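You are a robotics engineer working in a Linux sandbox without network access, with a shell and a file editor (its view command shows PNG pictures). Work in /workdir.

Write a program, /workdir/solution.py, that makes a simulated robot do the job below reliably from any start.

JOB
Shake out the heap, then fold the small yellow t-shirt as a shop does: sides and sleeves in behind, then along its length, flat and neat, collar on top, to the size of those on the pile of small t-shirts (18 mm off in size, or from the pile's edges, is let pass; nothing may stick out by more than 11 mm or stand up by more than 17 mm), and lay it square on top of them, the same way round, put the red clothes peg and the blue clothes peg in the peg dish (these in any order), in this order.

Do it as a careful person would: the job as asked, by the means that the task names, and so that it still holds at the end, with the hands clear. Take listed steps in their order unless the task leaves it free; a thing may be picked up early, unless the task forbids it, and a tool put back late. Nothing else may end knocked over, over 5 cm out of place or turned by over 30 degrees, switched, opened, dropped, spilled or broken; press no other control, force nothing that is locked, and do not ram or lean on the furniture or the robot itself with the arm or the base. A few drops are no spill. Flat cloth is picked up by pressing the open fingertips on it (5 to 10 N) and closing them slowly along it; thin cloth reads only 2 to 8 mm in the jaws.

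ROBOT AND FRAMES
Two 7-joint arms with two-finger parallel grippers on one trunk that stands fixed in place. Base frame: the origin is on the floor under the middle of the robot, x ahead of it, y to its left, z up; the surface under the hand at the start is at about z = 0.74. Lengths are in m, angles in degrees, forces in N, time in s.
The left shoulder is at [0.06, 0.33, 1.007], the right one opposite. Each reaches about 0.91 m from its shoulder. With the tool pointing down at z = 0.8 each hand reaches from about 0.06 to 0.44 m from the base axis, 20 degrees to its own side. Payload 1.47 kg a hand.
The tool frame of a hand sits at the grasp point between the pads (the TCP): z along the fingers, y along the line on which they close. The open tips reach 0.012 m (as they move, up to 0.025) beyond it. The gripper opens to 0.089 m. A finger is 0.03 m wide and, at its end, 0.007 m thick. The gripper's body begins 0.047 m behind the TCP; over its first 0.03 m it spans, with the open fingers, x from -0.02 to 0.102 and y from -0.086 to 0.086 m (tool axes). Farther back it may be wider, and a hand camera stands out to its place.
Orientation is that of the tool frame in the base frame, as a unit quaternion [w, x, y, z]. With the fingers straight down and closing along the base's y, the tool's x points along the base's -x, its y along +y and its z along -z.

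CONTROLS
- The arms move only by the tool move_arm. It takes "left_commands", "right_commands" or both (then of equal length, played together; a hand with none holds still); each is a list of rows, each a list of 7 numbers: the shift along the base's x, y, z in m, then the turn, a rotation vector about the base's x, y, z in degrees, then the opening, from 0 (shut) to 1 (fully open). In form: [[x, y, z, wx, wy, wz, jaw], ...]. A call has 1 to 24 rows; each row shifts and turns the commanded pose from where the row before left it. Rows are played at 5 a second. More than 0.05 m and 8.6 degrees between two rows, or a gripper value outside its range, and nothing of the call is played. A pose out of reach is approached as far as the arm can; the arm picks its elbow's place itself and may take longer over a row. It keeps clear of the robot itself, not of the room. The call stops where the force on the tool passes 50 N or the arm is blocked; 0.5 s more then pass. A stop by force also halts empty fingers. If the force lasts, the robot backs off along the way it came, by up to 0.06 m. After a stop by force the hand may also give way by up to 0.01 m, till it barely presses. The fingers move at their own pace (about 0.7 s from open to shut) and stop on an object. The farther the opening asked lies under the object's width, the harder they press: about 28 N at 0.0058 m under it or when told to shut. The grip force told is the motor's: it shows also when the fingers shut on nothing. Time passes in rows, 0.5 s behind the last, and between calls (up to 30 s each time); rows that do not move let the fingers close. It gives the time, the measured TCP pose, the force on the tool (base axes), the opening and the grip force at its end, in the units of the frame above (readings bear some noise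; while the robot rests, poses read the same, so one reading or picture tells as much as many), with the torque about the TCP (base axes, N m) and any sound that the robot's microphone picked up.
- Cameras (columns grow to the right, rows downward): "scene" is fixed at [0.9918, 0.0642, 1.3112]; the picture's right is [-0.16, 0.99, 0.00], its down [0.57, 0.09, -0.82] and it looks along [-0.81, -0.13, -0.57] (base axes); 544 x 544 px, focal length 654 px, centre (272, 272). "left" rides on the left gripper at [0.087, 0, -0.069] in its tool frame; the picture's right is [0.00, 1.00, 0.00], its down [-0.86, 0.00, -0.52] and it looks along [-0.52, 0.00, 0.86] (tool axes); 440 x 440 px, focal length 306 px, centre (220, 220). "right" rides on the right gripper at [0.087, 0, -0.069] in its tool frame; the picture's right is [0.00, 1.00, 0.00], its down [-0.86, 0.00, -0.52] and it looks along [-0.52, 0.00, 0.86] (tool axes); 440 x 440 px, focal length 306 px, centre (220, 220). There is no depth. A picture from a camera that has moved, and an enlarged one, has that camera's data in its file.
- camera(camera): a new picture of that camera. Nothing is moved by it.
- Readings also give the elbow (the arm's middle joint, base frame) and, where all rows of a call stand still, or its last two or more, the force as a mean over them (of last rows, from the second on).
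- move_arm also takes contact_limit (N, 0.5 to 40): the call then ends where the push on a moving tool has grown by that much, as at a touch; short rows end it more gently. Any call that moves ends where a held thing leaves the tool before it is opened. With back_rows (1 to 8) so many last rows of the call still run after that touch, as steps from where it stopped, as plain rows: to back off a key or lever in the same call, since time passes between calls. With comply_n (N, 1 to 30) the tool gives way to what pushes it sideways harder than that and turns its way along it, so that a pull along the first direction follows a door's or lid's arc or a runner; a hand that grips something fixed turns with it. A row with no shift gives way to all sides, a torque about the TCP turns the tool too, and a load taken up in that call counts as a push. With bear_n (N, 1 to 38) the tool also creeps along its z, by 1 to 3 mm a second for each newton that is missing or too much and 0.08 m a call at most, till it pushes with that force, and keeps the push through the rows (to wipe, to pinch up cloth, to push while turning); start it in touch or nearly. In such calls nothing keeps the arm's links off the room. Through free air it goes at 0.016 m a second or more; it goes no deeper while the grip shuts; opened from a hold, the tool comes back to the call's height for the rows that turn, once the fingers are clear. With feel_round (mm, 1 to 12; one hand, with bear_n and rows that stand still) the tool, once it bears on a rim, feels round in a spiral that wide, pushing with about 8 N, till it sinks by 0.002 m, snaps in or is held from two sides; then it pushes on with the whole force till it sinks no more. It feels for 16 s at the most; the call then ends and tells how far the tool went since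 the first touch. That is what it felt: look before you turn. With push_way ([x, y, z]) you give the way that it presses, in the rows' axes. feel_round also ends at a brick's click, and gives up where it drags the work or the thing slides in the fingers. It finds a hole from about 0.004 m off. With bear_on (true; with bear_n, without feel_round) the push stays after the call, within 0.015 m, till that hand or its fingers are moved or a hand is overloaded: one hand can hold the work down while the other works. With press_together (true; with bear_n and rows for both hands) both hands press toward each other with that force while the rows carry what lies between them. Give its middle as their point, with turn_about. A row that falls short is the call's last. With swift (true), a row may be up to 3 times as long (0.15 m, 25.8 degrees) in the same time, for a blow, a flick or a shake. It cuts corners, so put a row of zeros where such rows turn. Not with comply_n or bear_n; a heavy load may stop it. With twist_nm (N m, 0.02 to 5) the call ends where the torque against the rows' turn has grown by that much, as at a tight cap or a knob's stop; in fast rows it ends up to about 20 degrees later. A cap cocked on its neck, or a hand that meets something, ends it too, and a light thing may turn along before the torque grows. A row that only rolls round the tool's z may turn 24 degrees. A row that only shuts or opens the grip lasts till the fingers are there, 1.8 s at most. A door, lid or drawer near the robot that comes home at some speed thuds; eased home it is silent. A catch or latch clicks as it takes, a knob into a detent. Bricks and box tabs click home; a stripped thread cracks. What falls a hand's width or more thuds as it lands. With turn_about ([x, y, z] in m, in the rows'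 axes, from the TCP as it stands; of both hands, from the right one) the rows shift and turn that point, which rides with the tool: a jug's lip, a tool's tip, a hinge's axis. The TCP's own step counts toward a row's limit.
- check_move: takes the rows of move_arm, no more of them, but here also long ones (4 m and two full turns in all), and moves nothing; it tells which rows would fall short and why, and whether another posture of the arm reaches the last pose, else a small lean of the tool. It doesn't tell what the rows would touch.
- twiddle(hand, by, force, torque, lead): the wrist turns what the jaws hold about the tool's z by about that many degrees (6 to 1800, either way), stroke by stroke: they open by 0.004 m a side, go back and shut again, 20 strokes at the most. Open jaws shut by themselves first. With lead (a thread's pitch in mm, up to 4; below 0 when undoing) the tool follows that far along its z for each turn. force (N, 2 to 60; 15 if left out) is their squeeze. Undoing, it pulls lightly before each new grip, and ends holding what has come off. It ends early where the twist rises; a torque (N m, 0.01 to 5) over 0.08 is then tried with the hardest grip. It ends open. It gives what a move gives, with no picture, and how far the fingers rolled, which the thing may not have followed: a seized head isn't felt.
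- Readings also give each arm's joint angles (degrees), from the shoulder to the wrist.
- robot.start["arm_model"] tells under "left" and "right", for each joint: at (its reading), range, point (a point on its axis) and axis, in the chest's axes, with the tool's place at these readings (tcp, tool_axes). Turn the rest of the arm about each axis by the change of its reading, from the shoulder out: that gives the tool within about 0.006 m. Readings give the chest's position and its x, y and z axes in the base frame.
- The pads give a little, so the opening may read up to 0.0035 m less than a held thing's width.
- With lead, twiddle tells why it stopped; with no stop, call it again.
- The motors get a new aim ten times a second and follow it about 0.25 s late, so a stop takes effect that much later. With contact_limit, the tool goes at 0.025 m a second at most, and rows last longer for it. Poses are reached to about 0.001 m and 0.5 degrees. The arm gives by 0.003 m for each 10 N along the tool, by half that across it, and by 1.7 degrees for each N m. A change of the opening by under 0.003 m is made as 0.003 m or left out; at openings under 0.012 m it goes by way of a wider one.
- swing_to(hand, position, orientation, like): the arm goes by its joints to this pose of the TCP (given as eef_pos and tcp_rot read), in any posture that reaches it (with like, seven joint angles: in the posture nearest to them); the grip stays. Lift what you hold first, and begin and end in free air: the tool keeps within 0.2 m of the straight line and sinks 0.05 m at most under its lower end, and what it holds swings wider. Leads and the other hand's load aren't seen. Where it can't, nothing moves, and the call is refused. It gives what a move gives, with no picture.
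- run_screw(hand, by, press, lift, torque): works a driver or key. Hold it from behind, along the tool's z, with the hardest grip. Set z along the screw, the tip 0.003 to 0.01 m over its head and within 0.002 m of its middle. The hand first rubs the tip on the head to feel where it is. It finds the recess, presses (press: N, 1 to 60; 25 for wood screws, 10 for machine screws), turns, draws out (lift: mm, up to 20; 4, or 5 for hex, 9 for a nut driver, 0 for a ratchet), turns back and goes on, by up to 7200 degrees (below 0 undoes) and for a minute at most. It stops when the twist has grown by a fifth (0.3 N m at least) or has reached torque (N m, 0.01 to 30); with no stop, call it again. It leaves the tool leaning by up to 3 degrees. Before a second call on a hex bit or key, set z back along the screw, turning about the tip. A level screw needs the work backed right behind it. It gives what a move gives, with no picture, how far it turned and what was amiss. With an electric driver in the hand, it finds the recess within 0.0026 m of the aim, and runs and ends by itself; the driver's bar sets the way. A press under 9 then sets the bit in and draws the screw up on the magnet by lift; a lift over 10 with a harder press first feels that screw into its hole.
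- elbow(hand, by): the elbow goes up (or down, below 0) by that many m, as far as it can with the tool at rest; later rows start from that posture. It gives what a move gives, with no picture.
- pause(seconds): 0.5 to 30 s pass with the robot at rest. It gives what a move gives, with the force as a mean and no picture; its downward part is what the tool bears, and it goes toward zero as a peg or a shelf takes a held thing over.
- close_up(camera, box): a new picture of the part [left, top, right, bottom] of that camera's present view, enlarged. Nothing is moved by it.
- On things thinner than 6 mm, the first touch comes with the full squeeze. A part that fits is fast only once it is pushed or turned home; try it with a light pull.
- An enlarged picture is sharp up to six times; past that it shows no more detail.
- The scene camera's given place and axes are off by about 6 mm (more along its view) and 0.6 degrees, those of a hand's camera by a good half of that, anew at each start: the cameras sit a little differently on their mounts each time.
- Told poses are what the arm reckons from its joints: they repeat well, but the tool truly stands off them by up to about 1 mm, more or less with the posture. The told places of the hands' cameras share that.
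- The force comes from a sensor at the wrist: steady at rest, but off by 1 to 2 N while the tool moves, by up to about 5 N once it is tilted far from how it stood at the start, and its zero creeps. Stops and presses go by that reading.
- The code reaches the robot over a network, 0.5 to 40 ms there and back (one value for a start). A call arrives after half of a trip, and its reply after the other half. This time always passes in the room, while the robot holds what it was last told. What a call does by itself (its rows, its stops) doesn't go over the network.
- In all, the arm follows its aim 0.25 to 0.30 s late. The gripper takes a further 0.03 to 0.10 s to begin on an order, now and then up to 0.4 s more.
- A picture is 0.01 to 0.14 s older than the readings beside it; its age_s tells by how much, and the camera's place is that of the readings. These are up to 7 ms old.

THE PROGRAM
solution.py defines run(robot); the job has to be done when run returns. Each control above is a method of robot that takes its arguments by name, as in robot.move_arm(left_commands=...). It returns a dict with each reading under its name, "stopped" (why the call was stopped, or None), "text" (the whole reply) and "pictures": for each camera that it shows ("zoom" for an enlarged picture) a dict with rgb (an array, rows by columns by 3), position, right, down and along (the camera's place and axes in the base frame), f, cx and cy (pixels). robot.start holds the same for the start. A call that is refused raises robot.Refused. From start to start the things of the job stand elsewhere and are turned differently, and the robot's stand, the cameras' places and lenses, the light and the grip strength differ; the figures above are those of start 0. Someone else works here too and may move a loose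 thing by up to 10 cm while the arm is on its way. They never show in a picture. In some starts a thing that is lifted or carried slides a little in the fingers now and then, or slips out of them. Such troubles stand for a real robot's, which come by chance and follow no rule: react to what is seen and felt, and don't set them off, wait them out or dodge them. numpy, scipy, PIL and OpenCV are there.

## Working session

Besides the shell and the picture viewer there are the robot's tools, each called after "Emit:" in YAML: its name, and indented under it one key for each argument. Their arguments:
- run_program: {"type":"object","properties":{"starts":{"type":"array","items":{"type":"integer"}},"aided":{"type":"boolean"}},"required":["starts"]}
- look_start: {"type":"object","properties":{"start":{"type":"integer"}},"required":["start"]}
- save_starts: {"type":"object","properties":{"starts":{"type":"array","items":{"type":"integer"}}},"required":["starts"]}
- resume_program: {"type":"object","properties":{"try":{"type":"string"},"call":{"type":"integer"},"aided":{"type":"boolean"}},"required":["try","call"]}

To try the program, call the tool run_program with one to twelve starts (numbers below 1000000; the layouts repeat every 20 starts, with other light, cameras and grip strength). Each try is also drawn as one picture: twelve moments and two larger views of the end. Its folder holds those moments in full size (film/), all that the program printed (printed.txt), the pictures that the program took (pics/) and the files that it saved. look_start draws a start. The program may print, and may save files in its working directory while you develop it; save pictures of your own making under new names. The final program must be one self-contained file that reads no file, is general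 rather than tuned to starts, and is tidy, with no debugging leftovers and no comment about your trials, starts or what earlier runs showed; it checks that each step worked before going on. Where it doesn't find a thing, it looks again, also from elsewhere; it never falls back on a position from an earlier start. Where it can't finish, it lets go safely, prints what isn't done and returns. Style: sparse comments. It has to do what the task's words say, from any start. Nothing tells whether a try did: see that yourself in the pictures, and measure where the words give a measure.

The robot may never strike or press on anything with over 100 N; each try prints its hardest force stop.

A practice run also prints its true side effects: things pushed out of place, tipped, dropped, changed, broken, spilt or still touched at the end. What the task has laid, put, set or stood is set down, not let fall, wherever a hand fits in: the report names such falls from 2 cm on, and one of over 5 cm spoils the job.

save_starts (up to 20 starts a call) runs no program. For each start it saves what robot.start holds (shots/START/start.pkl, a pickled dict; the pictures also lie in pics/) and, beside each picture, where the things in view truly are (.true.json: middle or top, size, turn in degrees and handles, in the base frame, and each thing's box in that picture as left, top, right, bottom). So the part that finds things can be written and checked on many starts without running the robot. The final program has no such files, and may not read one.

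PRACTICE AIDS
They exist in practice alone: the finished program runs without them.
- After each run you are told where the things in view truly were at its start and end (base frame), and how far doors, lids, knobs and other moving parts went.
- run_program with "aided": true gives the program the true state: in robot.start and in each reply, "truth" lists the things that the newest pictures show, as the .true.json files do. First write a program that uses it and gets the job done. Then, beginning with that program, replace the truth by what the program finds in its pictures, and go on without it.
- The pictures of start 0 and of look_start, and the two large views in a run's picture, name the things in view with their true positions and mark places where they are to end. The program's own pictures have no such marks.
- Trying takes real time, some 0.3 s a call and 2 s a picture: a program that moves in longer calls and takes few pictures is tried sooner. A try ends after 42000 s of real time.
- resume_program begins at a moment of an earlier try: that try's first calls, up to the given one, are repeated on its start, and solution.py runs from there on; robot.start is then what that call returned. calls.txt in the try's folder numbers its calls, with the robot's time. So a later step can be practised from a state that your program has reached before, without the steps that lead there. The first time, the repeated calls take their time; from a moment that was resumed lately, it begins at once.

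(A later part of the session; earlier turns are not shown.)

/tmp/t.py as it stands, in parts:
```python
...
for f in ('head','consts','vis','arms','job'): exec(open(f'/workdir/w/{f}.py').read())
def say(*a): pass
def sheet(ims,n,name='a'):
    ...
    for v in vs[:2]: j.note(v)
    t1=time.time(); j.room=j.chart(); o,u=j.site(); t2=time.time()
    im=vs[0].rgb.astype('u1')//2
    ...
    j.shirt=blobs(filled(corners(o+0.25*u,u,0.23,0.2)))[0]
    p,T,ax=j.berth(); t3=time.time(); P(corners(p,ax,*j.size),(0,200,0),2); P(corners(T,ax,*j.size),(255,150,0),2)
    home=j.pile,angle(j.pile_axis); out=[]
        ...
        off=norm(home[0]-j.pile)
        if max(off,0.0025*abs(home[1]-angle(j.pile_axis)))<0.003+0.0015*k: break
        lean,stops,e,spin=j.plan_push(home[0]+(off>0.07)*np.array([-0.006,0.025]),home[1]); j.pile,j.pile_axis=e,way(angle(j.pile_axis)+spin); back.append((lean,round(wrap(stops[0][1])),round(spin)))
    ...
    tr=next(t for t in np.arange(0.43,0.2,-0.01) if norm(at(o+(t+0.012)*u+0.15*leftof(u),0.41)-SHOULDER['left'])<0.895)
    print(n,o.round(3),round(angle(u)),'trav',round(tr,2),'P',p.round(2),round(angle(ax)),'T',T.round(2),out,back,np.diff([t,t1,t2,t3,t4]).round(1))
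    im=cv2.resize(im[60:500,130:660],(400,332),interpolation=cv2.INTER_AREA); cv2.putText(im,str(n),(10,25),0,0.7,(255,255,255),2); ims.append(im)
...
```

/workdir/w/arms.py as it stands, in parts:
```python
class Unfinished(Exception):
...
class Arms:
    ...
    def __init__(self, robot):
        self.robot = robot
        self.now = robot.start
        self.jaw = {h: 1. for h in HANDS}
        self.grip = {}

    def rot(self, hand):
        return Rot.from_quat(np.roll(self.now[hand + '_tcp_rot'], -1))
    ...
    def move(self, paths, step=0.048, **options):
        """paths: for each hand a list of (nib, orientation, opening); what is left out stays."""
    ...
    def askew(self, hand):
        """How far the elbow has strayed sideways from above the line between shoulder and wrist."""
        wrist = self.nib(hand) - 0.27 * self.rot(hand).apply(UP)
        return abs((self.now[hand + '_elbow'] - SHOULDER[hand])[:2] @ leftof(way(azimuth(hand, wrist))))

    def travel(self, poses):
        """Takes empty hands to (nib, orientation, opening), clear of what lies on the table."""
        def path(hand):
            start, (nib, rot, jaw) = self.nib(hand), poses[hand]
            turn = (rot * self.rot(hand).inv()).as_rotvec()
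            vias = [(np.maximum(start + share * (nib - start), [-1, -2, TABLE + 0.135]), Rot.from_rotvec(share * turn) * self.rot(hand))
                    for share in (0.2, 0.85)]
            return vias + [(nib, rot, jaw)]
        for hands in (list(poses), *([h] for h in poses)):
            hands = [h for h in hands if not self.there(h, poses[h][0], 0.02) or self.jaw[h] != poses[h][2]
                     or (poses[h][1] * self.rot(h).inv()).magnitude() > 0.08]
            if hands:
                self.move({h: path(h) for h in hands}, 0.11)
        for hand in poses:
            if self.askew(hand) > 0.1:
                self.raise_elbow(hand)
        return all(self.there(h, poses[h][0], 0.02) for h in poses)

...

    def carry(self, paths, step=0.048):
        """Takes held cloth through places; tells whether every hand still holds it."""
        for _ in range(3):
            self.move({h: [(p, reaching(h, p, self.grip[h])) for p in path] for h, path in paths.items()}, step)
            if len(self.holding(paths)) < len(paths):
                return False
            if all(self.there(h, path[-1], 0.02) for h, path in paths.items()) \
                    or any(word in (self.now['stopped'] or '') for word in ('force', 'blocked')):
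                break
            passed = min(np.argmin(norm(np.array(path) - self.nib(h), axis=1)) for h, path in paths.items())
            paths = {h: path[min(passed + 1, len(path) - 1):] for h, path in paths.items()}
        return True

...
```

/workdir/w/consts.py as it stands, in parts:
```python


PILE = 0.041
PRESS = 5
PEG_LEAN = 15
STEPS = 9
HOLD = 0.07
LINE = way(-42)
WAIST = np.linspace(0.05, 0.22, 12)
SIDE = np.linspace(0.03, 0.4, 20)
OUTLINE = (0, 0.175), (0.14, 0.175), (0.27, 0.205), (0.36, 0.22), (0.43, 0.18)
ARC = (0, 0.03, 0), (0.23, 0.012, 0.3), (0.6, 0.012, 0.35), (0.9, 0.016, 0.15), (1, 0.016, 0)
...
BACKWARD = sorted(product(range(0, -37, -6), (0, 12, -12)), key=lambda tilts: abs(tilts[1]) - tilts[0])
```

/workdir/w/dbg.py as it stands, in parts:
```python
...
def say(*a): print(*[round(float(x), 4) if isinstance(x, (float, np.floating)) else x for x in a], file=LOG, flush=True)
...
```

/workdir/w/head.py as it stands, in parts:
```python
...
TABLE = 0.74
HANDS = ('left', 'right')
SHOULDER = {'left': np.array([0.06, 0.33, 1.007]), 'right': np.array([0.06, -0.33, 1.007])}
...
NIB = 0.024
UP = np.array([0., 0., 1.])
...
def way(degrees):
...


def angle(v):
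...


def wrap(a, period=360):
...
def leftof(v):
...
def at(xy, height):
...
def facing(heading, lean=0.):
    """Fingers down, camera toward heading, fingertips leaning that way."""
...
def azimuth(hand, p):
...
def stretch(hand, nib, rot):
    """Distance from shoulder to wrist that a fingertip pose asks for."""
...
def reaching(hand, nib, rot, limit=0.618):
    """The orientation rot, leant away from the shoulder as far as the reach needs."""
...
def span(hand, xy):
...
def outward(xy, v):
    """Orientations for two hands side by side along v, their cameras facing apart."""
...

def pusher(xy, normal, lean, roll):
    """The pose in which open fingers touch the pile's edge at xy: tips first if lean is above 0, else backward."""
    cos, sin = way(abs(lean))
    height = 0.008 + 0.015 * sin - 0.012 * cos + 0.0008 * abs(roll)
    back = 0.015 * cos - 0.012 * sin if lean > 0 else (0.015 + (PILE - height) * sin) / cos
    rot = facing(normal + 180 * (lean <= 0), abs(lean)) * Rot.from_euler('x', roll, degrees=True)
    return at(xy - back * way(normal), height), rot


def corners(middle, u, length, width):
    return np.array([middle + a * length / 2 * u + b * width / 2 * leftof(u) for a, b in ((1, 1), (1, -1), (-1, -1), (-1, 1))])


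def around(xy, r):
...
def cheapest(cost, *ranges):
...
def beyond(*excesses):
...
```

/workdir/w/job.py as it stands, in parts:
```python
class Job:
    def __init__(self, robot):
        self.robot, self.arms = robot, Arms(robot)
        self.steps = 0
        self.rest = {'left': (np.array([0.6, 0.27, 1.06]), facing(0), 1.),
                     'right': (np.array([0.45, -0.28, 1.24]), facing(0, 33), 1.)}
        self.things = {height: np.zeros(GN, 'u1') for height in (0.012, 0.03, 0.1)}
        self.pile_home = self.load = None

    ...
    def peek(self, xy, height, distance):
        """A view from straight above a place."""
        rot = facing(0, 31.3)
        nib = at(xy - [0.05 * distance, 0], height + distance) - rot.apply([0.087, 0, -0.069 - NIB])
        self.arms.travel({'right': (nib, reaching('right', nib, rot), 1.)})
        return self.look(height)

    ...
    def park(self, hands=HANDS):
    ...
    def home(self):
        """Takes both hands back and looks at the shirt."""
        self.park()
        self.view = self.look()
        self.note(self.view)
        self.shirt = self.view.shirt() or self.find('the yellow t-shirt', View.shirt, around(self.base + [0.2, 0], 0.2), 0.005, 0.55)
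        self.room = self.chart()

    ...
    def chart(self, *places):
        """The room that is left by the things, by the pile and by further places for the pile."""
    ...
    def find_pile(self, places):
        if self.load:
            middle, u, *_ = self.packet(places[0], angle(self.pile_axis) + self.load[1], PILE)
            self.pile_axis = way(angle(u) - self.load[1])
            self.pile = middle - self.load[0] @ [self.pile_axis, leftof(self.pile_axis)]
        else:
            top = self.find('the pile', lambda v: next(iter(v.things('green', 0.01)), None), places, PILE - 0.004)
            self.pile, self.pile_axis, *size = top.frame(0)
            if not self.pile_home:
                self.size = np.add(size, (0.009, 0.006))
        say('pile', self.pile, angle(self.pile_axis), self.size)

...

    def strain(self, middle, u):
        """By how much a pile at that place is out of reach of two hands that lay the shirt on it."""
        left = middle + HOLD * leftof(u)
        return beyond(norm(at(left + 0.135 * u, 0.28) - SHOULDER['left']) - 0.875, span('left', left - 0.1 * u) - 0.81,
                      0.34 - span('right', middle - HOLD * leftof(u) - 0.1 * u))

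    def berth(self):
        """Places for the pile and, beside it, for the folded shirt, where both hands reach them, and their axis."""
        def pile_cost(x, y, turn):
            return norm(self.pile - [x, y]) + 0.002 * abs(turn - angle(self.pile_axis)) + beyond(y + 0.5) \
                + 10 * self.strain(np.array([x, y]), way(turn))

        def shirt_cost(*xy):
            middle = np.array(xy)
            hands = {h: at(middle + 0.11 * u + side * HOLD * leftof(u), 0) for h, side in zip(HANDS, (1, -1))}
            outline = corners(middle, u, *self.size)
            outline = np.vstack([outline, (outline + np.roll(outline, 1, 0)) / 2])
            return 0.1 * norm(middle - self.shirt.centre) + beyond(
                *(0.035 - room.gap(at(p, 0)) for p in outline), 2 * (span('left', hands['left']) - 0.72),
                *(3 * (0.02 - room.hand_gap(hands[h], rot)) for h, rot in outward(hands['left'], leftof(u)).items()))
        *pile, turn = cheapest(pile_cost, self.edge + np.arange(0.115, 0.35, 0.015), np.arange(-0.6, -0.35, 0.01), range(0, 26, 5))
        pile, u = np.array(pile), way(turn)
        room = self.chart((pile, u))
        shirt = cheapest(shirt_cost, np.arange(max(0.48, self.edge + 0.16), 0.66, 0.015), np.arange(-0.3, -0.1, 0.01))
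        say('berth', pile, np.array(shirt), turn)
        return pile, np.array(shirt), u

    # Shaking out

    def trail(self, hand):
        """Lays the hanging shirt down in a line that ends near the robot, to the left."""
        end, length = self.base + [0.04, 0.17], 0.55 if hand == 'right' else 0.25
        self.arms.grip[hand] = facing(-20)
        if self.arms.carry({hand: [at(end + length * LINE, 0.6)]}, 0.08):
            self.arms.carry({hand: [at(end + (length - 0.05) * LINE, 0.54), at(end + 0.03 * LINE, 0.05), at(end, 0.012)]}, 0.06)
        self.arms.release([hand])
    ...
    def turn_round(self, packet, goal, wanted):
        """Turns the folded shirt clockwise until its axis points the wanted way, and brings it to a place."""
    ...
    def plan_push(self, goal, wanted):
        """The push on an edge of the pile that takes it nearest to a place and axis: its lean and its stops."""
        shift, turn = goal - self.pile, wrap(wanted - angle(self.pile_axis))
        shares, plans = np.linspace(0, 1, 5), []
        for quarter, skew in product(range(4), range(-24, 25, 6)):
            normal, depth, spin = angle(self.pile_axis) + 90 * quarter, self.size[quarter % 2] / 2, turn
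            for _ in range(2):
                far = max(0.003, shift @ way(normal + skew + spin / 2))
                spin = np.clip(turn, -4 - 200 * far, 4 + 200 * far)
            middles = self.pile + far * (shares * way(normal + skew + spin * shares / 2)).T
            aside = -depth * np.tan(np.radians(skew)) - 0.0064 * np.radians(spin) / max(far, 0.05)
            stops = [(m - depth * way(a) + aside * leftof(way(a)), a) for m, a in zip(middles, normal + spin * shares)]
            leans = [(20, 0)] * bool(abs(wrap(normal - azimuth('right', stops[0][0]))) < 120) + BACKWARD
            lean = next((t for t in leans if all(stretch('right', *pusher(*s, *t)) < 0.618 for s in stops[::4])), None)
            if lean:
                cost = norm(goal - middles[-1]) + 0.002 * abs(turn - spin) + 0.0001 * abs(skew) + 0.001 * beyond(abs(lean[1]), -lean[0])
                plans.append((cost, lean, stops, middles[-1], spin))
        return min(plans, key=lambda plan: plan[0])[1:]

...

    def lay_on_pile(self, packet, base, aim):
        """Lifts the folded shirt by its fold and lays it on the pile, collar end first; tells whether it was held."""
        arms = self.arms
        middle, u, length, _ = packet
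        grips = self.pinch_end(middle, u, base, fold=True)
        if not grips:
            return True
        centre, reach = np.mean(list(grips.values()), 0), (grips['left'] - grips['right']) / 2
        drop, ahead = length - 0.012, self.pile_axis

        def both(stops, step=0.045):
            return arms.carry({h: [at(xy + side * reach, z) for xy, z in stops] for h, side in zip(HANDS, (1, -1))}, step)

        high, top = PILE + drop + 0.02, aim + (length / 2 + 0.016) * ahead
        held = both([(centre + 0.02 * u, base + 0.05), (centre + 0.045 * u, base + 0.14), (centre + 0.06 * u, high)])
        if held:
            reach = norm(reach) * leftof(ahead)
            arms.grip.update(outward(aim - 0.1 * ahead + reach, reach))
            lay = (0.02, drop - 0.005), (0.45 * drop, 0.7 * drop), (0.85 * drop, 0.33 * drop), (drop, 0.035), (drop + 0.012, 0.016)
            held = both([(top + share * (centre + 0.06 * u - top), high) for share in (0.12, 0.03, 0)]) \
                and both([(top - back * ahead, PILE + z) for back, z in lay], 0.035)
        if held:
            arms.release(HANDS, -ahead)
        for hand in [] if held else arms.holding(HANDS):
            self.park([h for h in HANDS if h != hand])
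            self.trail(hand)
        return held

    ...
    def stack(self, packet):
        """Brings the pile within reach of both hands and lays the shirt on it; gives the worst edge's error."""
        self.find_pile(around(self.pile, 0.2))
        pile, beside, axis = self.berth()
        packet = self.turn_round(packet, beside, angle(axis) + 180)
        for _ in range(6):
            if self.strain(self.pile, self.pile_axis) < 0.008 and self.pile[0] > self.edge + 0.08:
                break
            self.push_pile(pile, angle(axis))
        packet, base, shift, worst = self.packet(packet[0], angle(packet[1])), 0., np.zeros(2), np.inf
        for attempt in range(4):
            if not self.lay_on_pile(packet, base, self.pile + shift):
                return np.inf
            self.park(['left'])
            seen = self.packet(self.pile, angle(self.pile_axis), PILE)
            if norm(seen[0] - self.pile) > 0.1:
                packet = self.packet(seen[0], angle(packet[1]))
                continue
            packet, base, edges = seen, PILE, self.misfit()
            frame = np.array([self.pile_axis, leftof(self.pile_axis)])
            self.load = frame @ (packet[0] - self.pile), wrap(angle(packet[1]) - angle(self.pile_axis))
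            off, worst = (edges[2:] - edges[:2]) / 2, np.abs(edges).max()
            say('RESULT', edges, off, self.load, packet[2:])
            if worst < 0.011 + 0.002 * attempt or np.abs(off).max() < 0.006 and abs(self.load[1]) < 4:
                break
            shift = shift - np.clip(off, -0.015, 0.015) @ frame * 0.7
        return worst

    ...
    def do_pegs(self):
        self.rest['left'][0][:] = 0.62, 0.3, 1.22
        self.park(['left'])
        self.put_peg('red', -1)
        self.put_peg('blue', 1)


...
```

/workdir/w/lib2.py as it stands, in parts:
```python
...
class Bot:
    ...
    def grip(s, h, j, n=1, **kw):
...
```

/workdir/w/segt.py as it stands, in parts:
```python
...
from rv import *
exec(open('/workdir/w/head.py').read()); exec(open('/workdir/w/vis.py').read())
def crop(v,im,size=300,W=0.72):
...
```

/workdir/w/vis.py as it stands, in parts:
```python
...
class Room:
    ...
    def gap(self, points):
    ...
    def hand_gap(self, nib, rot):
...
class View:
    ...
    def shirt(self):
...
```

```bash
cd /workdir; python3 - <<'E'
import re
p='w/head.py'; s=open(p).read()
a=s.index('def pusher'); b=s.index('def corners')
s=s[:a]+'''def pusher(xy, normal, lean, roll):
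    """The pose in which the fingers touch the pile's edge at xy: tips first if lean is above 0, and shut if rolled."""
    cos, sin = way(abs(lean))
    height = 0.003 + 0.015 * sin + 0.0001 * abs(roll)
    back = 0.015 * cos if lean > 0 else (0.015 + (0.035 - height) * sin) / cos
    rot = facing(normal + 180 * (lean <= 0), abs(lean)) * Rot.from_euler('x', roll, degrees=True)
    return at(xy - back * way(normal), height) + (0 if roll else 0.012) * rot.apply(UP), rot, 0. if roll else 1.


'''+s[b:]
open(p,'w').write(s)
p='w/consts.py'; s=open(p).read()
s=re.sub(r"BACKWARD = .*\n","BACKWARD = sorted(product((0, -7, -14), (0, 15, -15, 28, -28)), key=lambda t: abs(t[1]) - 2 * t[0])\n",s)
open(p,'w').write(s)

p='w/job.py'; s=open(p).read()
def sub(old,new,cnt=1):
    global s
    assert s.count(old)>=1,old
    s=s.replace(old,new)
a=s.index("            leans = [(20, 0)]"); b=s.index("    def lay_on_pile")
s=s[:a]+'''            options = [(16, 0)] * bool(abs(wrap(normal - azimuth('right', stops[0][0]))) < 110) + BACKWARD
            tilts = next((t for t in options if all(0.19 < stretch('right', *pusher(*s, *t)[:2]) < 0.614 for s in stops[::4])), None)
            if tilts:
                cost = norm(goal - middles[-1]) + 0.0015 * abs(turn - spin) + 0.0001 * abs(skew) + 0.0004 * beyond(abs(tilts[1]), -tilts[0])
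                plans.append((cost, tilts, stops, middles[-1], spin))
        return min(plans, key=lambda plan: plan[0])[1:]

    def push_pile(self, goal, wanted):
        arms = self.arms
        tilts, stops, expected, spin = self.plan_push(goal, wanted)
        say('push', tilts, stops[0], 'to', expected, angle(self.pile_axis) + spin)
        for clear in (0.02, 0.045):
            (start, rot, jaw), (end, _, _) = (pusher(xy - clear * way(a), a, *tilts) for xy, a in stops[::4])
            if not arms.travel({'right': (start + 0.1 * UP, rot, jaw)}):
                break
            arms.move({'right': [(start + 0.045 * UP, rot)]})
            if arms.move({'right': [(start, rot)]}, 0.02, contact_limit=6):
                self.pile_home = self.pile_home or (self.pile, angle(self.pile_axis))
                arms.move({'right': [pusher(*stop, *tilts) for stop in stops] + [(end + 0.003 * UP,), (end + 0.1 * UP,)]}, 0.025)
                self.pile, self.pile_axis = expected, way(angle(self.pile_axis) + spin)
                break
        self.find_pile(around(self.pile, 0.2))

    def restore_pile(self):
        """Pushes the pile back to where it stood."""
        if not self.pile_home:
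            return
        goal, wanted = self.pile_home
        self.park(['left'])
        self.find_pile(around(self.pile, 0.2))
        for attempt in range(6):
            off = norm(goal - self.pile)
            if max(off, 0.002 * abs(wanted - angle(self.pile_axis))) < 0.007 + 0.003 * attempt:
                break
            self.push_pile(goal + (off > 0.07) * np.array([-0.006, 0.025]), wanted)
        if norm(goal - self.pile) > 0.04:
            raise Unfinished('the pile is not back in its place')
        self.pile_home = None

'''+s[b:]
sub("""            return norm(self.pile - [x, y]) + 0.002 * abs(turn - angle(self.pile_axis)) + beyond(y + 0.5) \\
                + 10 * self.strain(np.array([x, y]), way(turn))""",
"""            shift = [x, y] - self.pile
            return norm(shift) + abs(shift @ way((turn + angle(self.pile_axis)) / 2)) + 0.002 * abs(turn - angle(self.pile_axis)) \\
                + 20 * self.strain(np.array([x, y]), way(turn))""")
sub("""        rot = facing(0, 31.3)
        nib = at(xy - [0.05 * distance, 0], height + distance)""","""        rot = facing(self.gaze, 31.3)
        nib = at(xy - 0.05 * distance * way(self.gaze), height + distance)""")
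sub("        self.steps = 0\n","        self.steps = self.gaze = 0\n")
sub("""        self.rest['left'][0][:] = 0.62, 0.3, 1.22
""","""        self.rest['left'], self.gaze = (np.array([0.68, 0.27, 1.22]), facing(0, 45), 1.), 45
""")
sub("self.room = self.chart()","self.room = self.arms.room = self.chart()")
open(p,'w').write(s)

p='w/arms.py'; s=open(p).read()
sub("""            if self.askew(hand) > 0.1:""","""            if self.askew(hand) > 0.1 or self.now[hand + '_elbow'][1] > SHOULDER['left'][1]:""")
sub("""        self.grip = {}
""","""        self.grip = {}
        self.room = None
""")
sub('''        """Takes held cloth through places; tells whether every hand still holds it."""
''','''        """Takes held cloth through places, above what stands there; tells whether every hand still holds it."""
        paths = {h: [self.above(h, p) for p in path] for h, path in paths.items()}
''')
sub('''    def carry(self''','''    def above(self, hand, nib):
        rot = reaching(hand, nib, self.grip[hand])
        return next(nib + z * UP for z in np.arange(0, 0.2, 0.01) if self.room.hand_gap(nib + z * UP, rot) > 0.002 or z > 0.11)

    def carry(self''')
open(p,'w').write(s)
E
python3 - <<'E'
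exec(open('/workdir/w/head.py').read()); exec(open('/workdir/w/consts.py').read())
for tcp,h in (((0.242,-0.442,0.764),12),((0.243,-0.617,0.764),-17),((0.342,-0.368,0.765),-79)):
    r=facing(h,20); print(stretch('right',np.array(tcp)+NIB*r.apply(UP),r))
print(stretch('left',[0.68,0.27,1.22],facing(0,45)))
E
grep -n "self.room\b" w/job.py | head -30
```

```text
0.09073585600976032
0.2089518840812105
0.19392842407924699
0.5163411206218079
59:        self.room = self.arms.room = self.chart()
105:        self.room = self.arms.room = self.chart()
122:            crowded = beyond(*(0.035 - self.room.gap(spot(along, side * out)) for along, out in OUTLINE for side in (1, -1)),
123:                             0.01 - self.room.gap([spot(along, 0.27, 0.07) for along in (0.33, 0.39)]))
136:            if self.room.hand_gap(nib, rot) > 0.007:
200:                total += 8 * beyond(0.015 - self.room.hand_gap(nib, reaching(hand, nib, self.arms.grip[hand])), span(hand, nib) - 0.84)
364:                    pull = next((p for p in np.linspace(need, 0, 6) if self.room.hand_gap(nib + [*p * v, 0.03], rot) > 0.004), 0)
```

```bash
cd /workdir; python3 - <<'E'
p='w/job.py'; s=open(p).read()
s=s.replace("0.19 < stretch","0.16 < stretch").replace("self.room = self.arms.room = self.chart()","self.arms.room = self.chart()").replace("self.room.","self.arms.room.")
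s=s.replace("        say('pile', self.pile,","        self.arms.room = self.chart()\n        say('pile', self.pile,")
open(p,'w').write(s)
E
sed -i 's/j.room=j.chart()/j.arms.room=j.chart()/' /tmp/t.py; sed -i 's/max(off,0.0025\*abs(home\[1\]-angle(j.pile_axis)))<0.003+0.0015\*k/max(off,0.002*abs(home[1]-angle(j.pile_axis)))<0.007+0.003*k/' /tmp/t.py; rm -f w/a.png; timeout 550 python3 /tmp/t.py | cut -c1-220
```

```text
0 [ 0.385 -0.25 ] 0 trav 0.43 P [ 0.52 -0.43] 15 T [ 0.57 -0.16] [((0, 0), 92, 13)] [((16, 0), -75, -13), ((16, 0), -88, 0)] [1.3 0.1 0.2 0. ]
1 [ 0.385 -0.26 ] -3 trav 0.4 P [ 0.52 -0.43] 15 T [ 0.54 -0.17] [((0, 0), 82, 23)] [((16, 0), -75, -23), ((16, 0), -98, 0)] [1.2 0.1 0.2 0. ]
2 [ 0.385 -0.26 ] -6 trav 0.38 P [ 0.41 -0.49] 10 T [ 0.5  -0.23] [((0, 0), 80, 20)] [((16, 0), -80, -20), ((16, 0), -100, 0)] [1.2 0.1 0.2 0. ]
3 [ 0.385 -0.24 ] -3 trav 0.42 P [ 0.56 -0.41] 20 T [ 0.59 -0.15] [((0, 15), 93, 17)] [((16, 0), -70, -17), ((16, 0), -87, 0)] [1.3 0.1 0.2 0. ]
4 [ 0.385 -0.24 ] 0 trav 0.43 P [ 0.55 -0.42] 20 T [ 0.58 -0.15] [((-7, 0), 101, 9)] [((16, 0), -70, -9), ((16, 0), -79, 0)] [1.2 0.1 0.2 0. ]
5 [ 0.42 -0.27] 0 trav 0.38 P [ 0.55 -0.42] 20 T [ 0.56 -0.19] [((0, 15), 93, 17)] [((16, 0), -70, -17), ((16, 0), -87, 0)] [1.3 0.1 0.2 0. ]
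6 [ 0.418 -0.26 ] 0 trav 0.39 P [ 0.57 -0.4 ] 20 T [ 0.56 -0.15] [((0, 28), 98, 12)] [((16, 0), -70, -12), ((16, 0), -82, 0)] [1.2 0.1 0.2 0. ]
7 [ 0.385 -0.25 ] -3 trav 0.41 P [ 0.51 -0.44] 15 T [ 0.56 -0.17] [((0, 0), 80, 25)] [((16, 0), -75, -25), ((16, 0), -100, 0)] [1.3 0.1 0.2 0. ]
8 [ 0.385 -0.24 ] -3 trav 0.42 P [ 0.48 -0.46] 15 T [ 0.56 -0.18] [((0, 0), 106, -1)] [((16, 0), -75, 1), ((16, 0), -74, 0)] [1.2 0.1 0.3 0. ]
9 [ 0.433 -0.25 ] -3 trav 0.36 P [ 0.54 -0.42] 20 T [ 0.6  -0.19] [((0, 15), 102, 8)] [((16, 0), -70, -8), ((16, 0), -78, 0)] [1.4 0.1 0.2 0. ]
10 [ 0.385 -0.24 ] 3 trav 0.43 P [ 0.48 -0.46] 15 T [ 0.56 -0.18] [((0, 0), 104, 1)] [((16, 0), -75, -1), ((16, 0), -76, 0)] [1.1 0.1 0.2 0. ]
11 [ 0.42 -0.24] 0 trav 0.4 P [ 0.52 -0.43] 20 T [ 0.59 -0.16] [((-7, 28), 109, 1)] [((16, 0), -70, -1), ((16, 0), -71, 0)] [1.3 0.1 0.2 0. ]
12 [ 0.429 -0.24 ] 3 trav 0.41 P [ 0.59 -0.38] 20 T [ 0.58 -0.13] [((0, 28), 109, 1)] [((16, 0), -70, -1), ((16, 0), -71, 0)] [1.1 0.1 0.2 0. ]
13 [ 0.385 -0.27 ] -6 trav 0.38 P [ 0.38 -0.5 ] 10 T [ 0.48 -0.23] [((0, 0), 95, 5)] [((16, 0), -80, -5), ((16, 0), -85, 0)] [1.2 0.1 0.2 0. ]
14 [ 0.385 -0.23 ] 9 trav 0.43 P [ 0.47 -0.46] 15 T [ 0.57 -0.16] [((0, 0), 78, 19)] [((16, 0), -83, -14), ((16, 0), -97, -5)] [1.  0.1 0.2 0. ]
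15 [ 0.385 -0.27 ] -3 trav 0.4 P [ 0.54 -0.42] 20 T [ 0.53 -0.17] [((0, 28), 100, 10)] [((16, 0), -70, -10), ((16, 0), -80, 0)] [1.2 0.1 0.2 0. ]
16 [ 0.424 -0.26 ] 0 trav 0.39 P [ 0.63 -0.36] 25 T [ 0.58 -0.15] [((0, 28), 71, 44)] [((0, 0), -65, -44), ((16, 0), -109, 0)] [1.2 0.1 0.2 0. ]
17 [ 0.385 -0.23 ] -3 trav 0.42 P [ 0.47 -0.46] 15 T [ 0.52 -0.19] [((0, 0), 79, 23)] [((16, 0), -77, -18), ((16, 0), -96, -5)] [1.1 0.1 0.2 0. ]
18 [ 0.385 -0.27 ] -3 trav 0.4 P [ 0.51 -0.44] 15 T [ 0.56 -0.18] [((-7, 0), 87, 18)] [((16, 0), -75, -18), ((16, 0), -93, 0)] [1.2 0.1 0.2 0. ]
19 [ 0.385 -0.24 ] -3 trav 0.42 P [ 0.43 -0.48] 10 T [ 0.54 -0.19] [((0, 0), 102, -2)] [((16, 0), -80, 2), ((16, 0), -78, 0)] [1.2 0.1 0.2 0. ]
```

View /workdir/w/a.png

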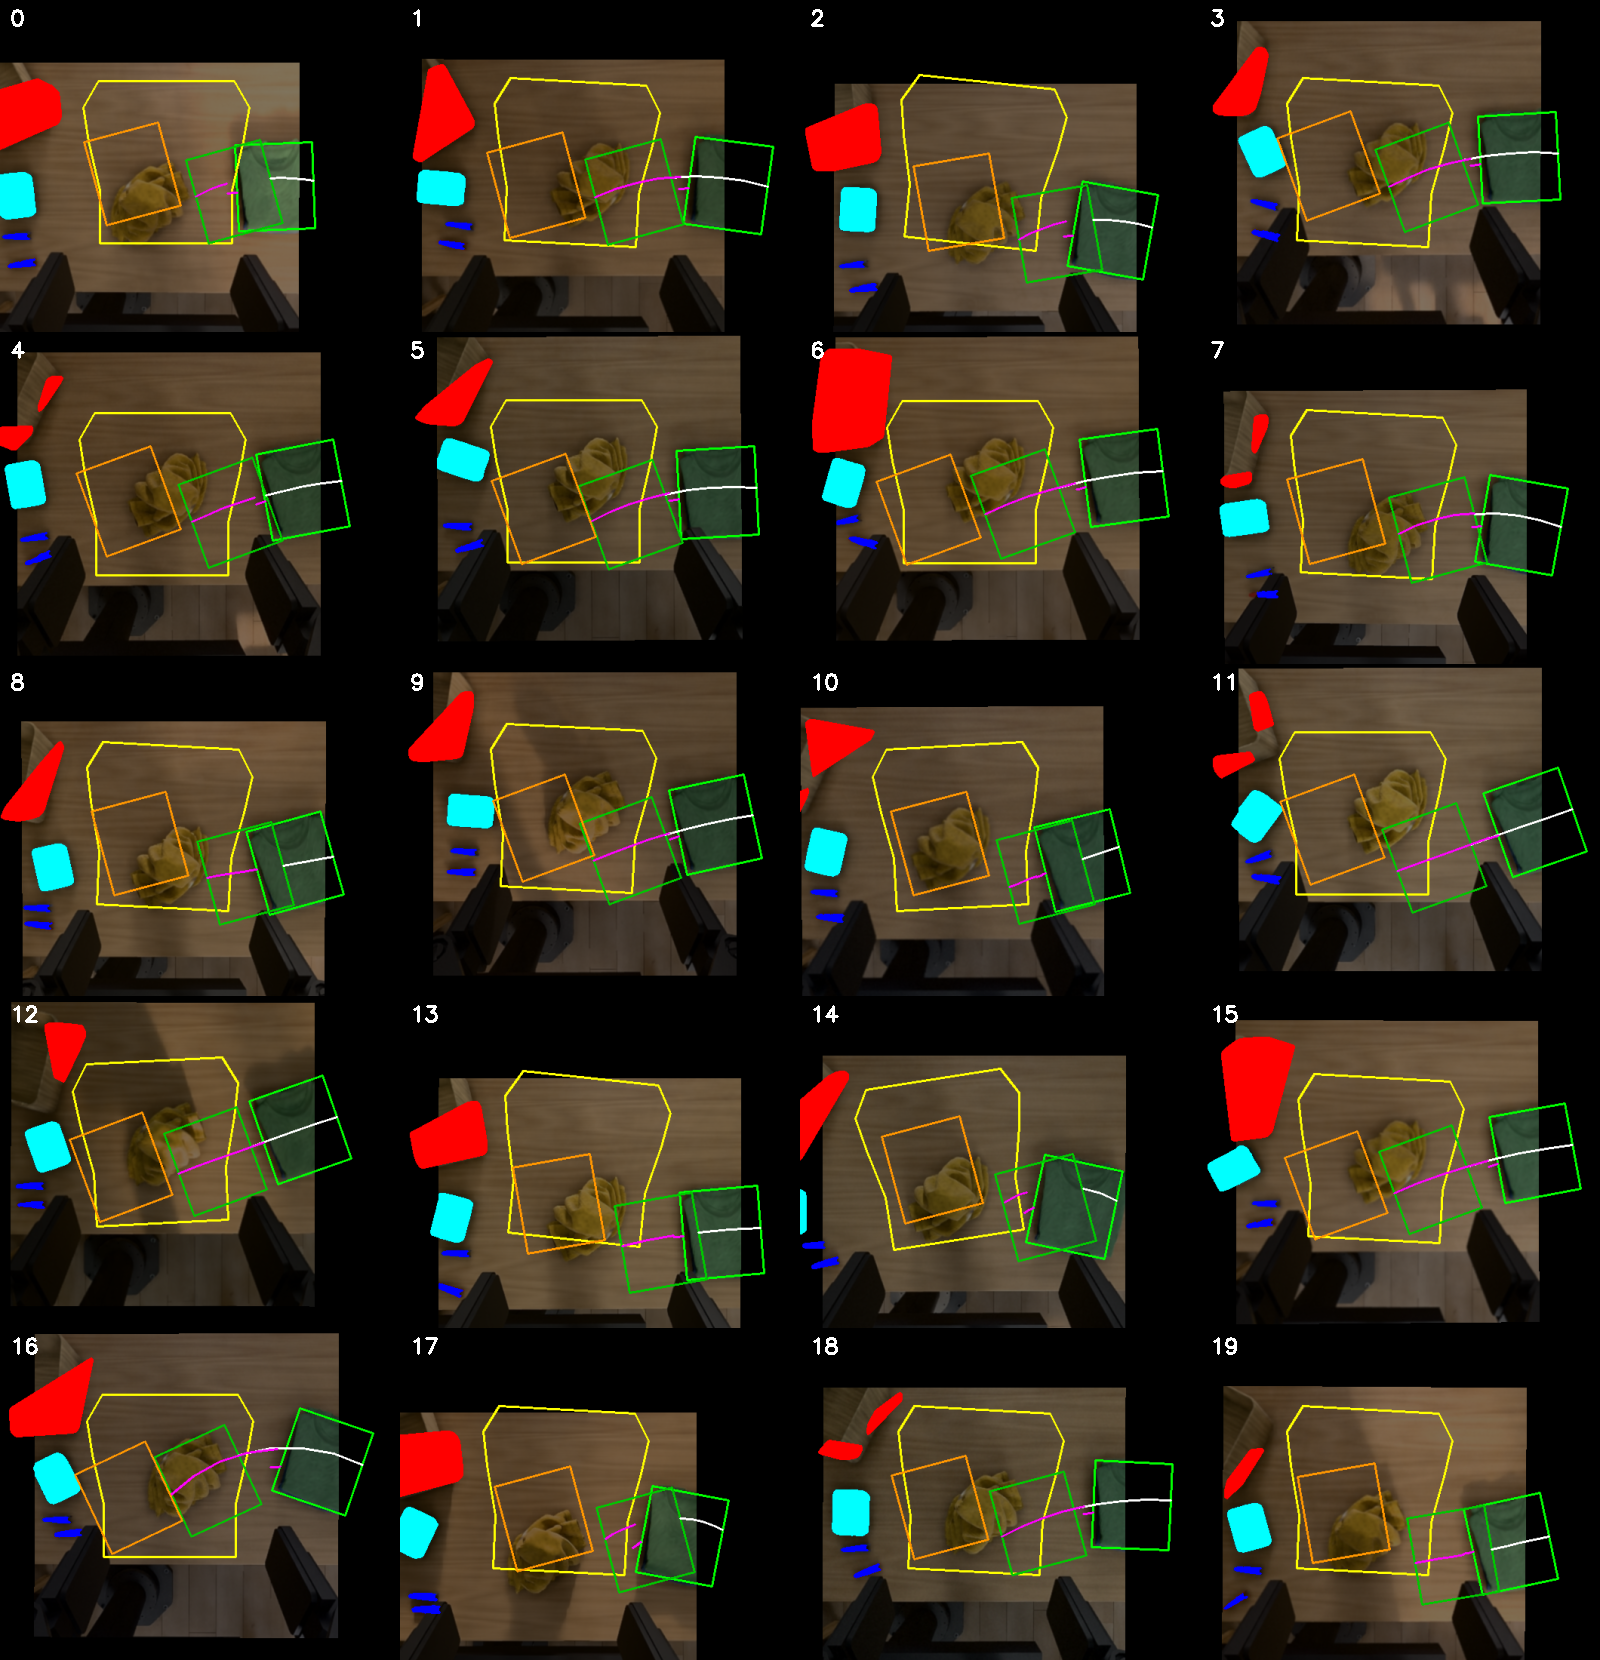

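```bash
cd /workdir; python3 - <<'E'
p='w/job.py'; s=open(p).read()
a=s.index("    def strain"); b=s.index("    # Shaking out")
s=s[:a]+'''    def strain(self, middle, u):
        """By how much a pile at that place is out of reach of two hands that lay the shirt on it."""
        left = middle + HOLD * leftof(u)
        return beyond(norm(at(left + 0.135 * u, 0.28) - SHOULDER['left']) - 0.883, span('left', left - 0.1 * u) - 0.815,
                      0.34 - span('right', middle - HOLD * leftof(u) - 0.1 * u))

    def berth(self):
        """Places and axes for the pile and, beside it, for the folded shirt, where both hands reach them."""
        def pile_cost(x, y, turn):
            shift = [x, y] - self.pile
            return norm(shift) + 0.6 * abs(shift @ way((turn + angle(self.pile_axis)) / 2)) + 0.002 * abs(turn - angle(self.pile_axis)) \\
                + 20 * self.strain(np.array([x, y]), way(turn)) + 2 * beyond(y + 0.46)

        def shirt_cost(x, y, turn):
            middle, u = np.array([x, y]), way(turn)
            hands = {h: at(middle + 0.11 * u + side * HOLD * leftof(u), 0) for h, side in zip(HANDS, (1, -1))}
            outline = corners(middle, u, *self.size)
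            outline = np.vstack([outline + share * (np.roll(outline, 1, 0) - outline) for share in (0, 0.25, 0.5, 0.75)])
            return 0.05 * norm(middle - self.shirt.centre) + 0.0003 * abs(turn - pile_turn) + beyond(
                0.035 - room.gap(np.c_[outline, np.full(16, TABLE)]), span('left', hands['left']) - 0.73,
                *(0.02 - room.hand_gap(hands[h], rot) for h, rot in outward(hands['left'], leftof(u)).items()))
        *pile, pile_turn = cheapest(pile_cost, self.edge + np.arange(0.115, 0.35, 0.015), np.arange(-0.6, -0.35, 0.01), range(0, 26, 5))
        room = self.chart((np.array(pile), way(pile_turn)))
        *shirt, shirt_turn = cheapest(shirt_cost, np.arange(max(0.48, self.edge + 0.16), 0.66, 0.02), np.arange(-0.28, -0.1, 0.01), (0, 10, 20))
        say('berth', np.array(pile), pile_turn, np.array(shirt), shirt_turn, shirt_cost(*shirt, shirt_turn))
        return (np.array(pile), pile_turn), (np.array(shirt), shirt_turn + 180)

'''+s[b:]
s=s.replace("""        pile, beside, axis = self.berth()
        packet = self.turn_round(packet, beside, angle(axis) + 180)""","""        berth, beside = self.berth()
        packet = self.turn_round(packet, *beside)""").replace("self.push_pile(pile, angle(axis))","self.push_pile(*berth)")
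open(p,'w').write(s)
p='/tmp/t.py'; s=open(p).read()
s=s.replace("p,T,ax=j.berth();","(p,a1),(T,a2)=j.berth(); ax=way(a1);").replace("P(corners(T,ax,","P(corners(T,way(a2),").replace("T.round(2),out","T.round(2),a2-180,out").replace("def say(*a): pass","def say(*a): print(round(a[-1],3),end=' ') if a[0]=='berth' else 0")
open(p,'w').write(s)
E
rm -f w/a.png; timeout 550 python3 /tmp/t.py | cut -c1-220
```

```text
0.006 0 [ 0.385 -0.25 ] 0 trav 0.43 P [ 0.49 -0.46] 15 T [ 0.58 -0.17] 20 [((0, 0), 92, 13)] [((16, 0), -75, -13), ((16, 0), -88, 0)] [1.2 0.1 0.2 0. ]
0.007 1 [ 0.385 -0.26 ] -3 trav 0.4 P [ 0.49 -0.46] 15 T [ 0.56 -0.18] 20 [((0, 0), 82, 23)] [((16, 0), -75, -23), ((16, 0), -98, 0)] [1.1 0.1 0.3 0. ]
0.007 2 [ 0.385 -0.26 ] -6 trav 0.38 P [ 0.41 -0.5 ] 10 T [ 0.5  -0.24] 10 [((0, 0), 80, 20)] [((16, 0), -80, -20), ((16, 0), -100, 0)] [1.2 0.1 0.2 0. ]
0.007 3 [ 0.385 -0.24 ] -3 trav 0.42 P [ 0.49 -0.46] 15 T [ 0.54 -0.19] 10 [((0, 28), 93, 12)] [((16, 0), -75, -12), ((16, 0), -87, 0)] [1.1 0.1 0.2 0. ]
0.006 4 [ 0.385 -0.24 ] 0 trav 0.43 P [ 0.49 -0.46] 15 T [ 0.58 -0.17] 20 [((0, 15), 101, 4)] [((16, 0), -75, -4), ((16, 0), -79, 0)] [1.2 0.1 0.2 0. ]
0.023 5 [ 0.42 -0.27] 0 trav 0.38 P [ 0.52 -0.44] 15 T [ 0.56 -0.18] 10 [((0, 15), 93, 12)] [((16, 0), -75, -12), ((16, 0), -87, 0)] [1.2 0.1 0.2 0. ]
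0.008 6 [ 0.418 -0.26 ] 0 trav 0.39 P [ 0.52 -0.45] 15 T [ 0.58 -0.17] 20 [((-7, 28), 98, 7)] [((16, 0), -75, -7), ((16, 0), -82, 0)] [1.2 0.1 0.2 0. ]
0.007 7 [ 0.385 -0.25 ] -3 trav 0.41 P [ 0.49 -0.46] 15 T [ 0.56 -0.18] 20 [((0, 0), 80, 25)] [((16, 0), -75, -25), ((16, 0), -100, 0)] [1.2 0.1 0.2 0. ]
0.006 8 [ 0.385 -0.24 ] -3 trav 0.42 P [ 0.46 -0.47] 15 T [ 0.58 -0.18] 20 [((0, 0), 106, -1)] [((16, 0), -75, 1), ((16, 0), -74, 0)] [1.2 0.1 0.3 0. ]
0.042 9 [ 0.433 -0.25 ] -3 trav 0.36 P [ 0.52 -0.44] 15 T [ 0.57 -0.2 ] 10 [((0, 15), 102, 3)] [((16, 0), -75, -3), ((16, 0), -78, 0)] [1.3 0.1 0.2 0. ]
0.005 10 [ 0.385 -0.24 ] 3 trav 0.43 P [ 0.49 -0.46] 15 T [ 0.6  -0.16] 20 [((0, 0), 104, 1)] [((16, 0), -75, -1), ((16, 0), -76, 0)] [1.3 0.1 0.3 0. ]
0.02 11 [ 0.42 -0.24] 0 trav 0.4 P [ 0.52 -0.44] 20 T [ 0.56 -0.17] 10 [((-7, 28), 109, 1)] [((16, 0), -70, -1), ((16, 0), -71, 0)] [1.2 0.1 0.2 0. ]
0.006 12 [ 0.429 -0.24 ] 3 trav 0.41 P [ 0.56 -0.42] 20 T [ 0.6  -0.15] 20 [((-7, 28), 109, 1)] [((16, 0), -70, -1), ((16, 0), -71, 0)] [1.4 0.1 0.2 0. ]
0.01 13 [ 0.385 -0.27 ] -6 trav 0.38 P [ 0.38 -0.51] 5 T [ 0.48 -0.24] 0 [((0, 0), 95, 0)] [((16, 0), -85, 0), ((16, 0), -85, 0)] [1.1 0.1 0.3 0. ]
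0.004 14 [ 0.385 -0.23 ] 9 trav 0.43 P [ 0.47 -0.47] 15 T [ 0.6  -0.16] 20 [((0, 0), 78, 17), ((16, 0), 5, 5)] [((16, 0), -80, -17)] [1.4 0.1 0.3 0. ]
0.008 15 [ 0.385 -0.27 ] -3 trav 0.4 P [ 0.5  -0.46] 15 T [ 0.53 -0.2 ] 10 [((-7, 28), 100, 5)] [((16, 0), -75, -5), ((16, 0), -80, 0)] [1.2 0.1 0.2 0. ]
0.009 16 [ 0.424 -0.26 ] 0 trav 0.39 P [ 0.52 -0.44] 15 T [ 0.57 -0.17] 10 [((0, 28), 71, 34), ((0, 0), -165, 0)] [((16, 0), -75, -34), ((16, 0), -19, 0)] [1.2 0.1 0.2 0. ]
0.005 17 [ 0.385 -0.23 ] -3 trav 0.42 P [ 0.45 -0.48] 10 T [ 0.54 -0.2 ] 10 [((0, 0), 79, 20)] [((16, 0), -81, -15), ((16, 0), -96, -5)] [1.1 0.1 0.2 0. ]
0.007 18 [ 0.385 -0.27 ] -3 trav 0.4 P [ 0.5  -0.46] 15 T [ 0.58 -0.18] 20 [((-7, 0), 87, 18)] [((16, 0), -75, -18), ((16, 0), -93, 0)] [1.  0.1 0.2 0. ]
0.005 19 [ 0.385 -0.24 ] -3 trav 0.42 P [ 0.43 -0.49] 10 T [ 0.54 -0.2 ] 10 [((0, 0), 102, -2)] [((16, 0), -80, 2), ((16, 0), -78, 0)] [1.2 0.1 0.2 0. ]
```

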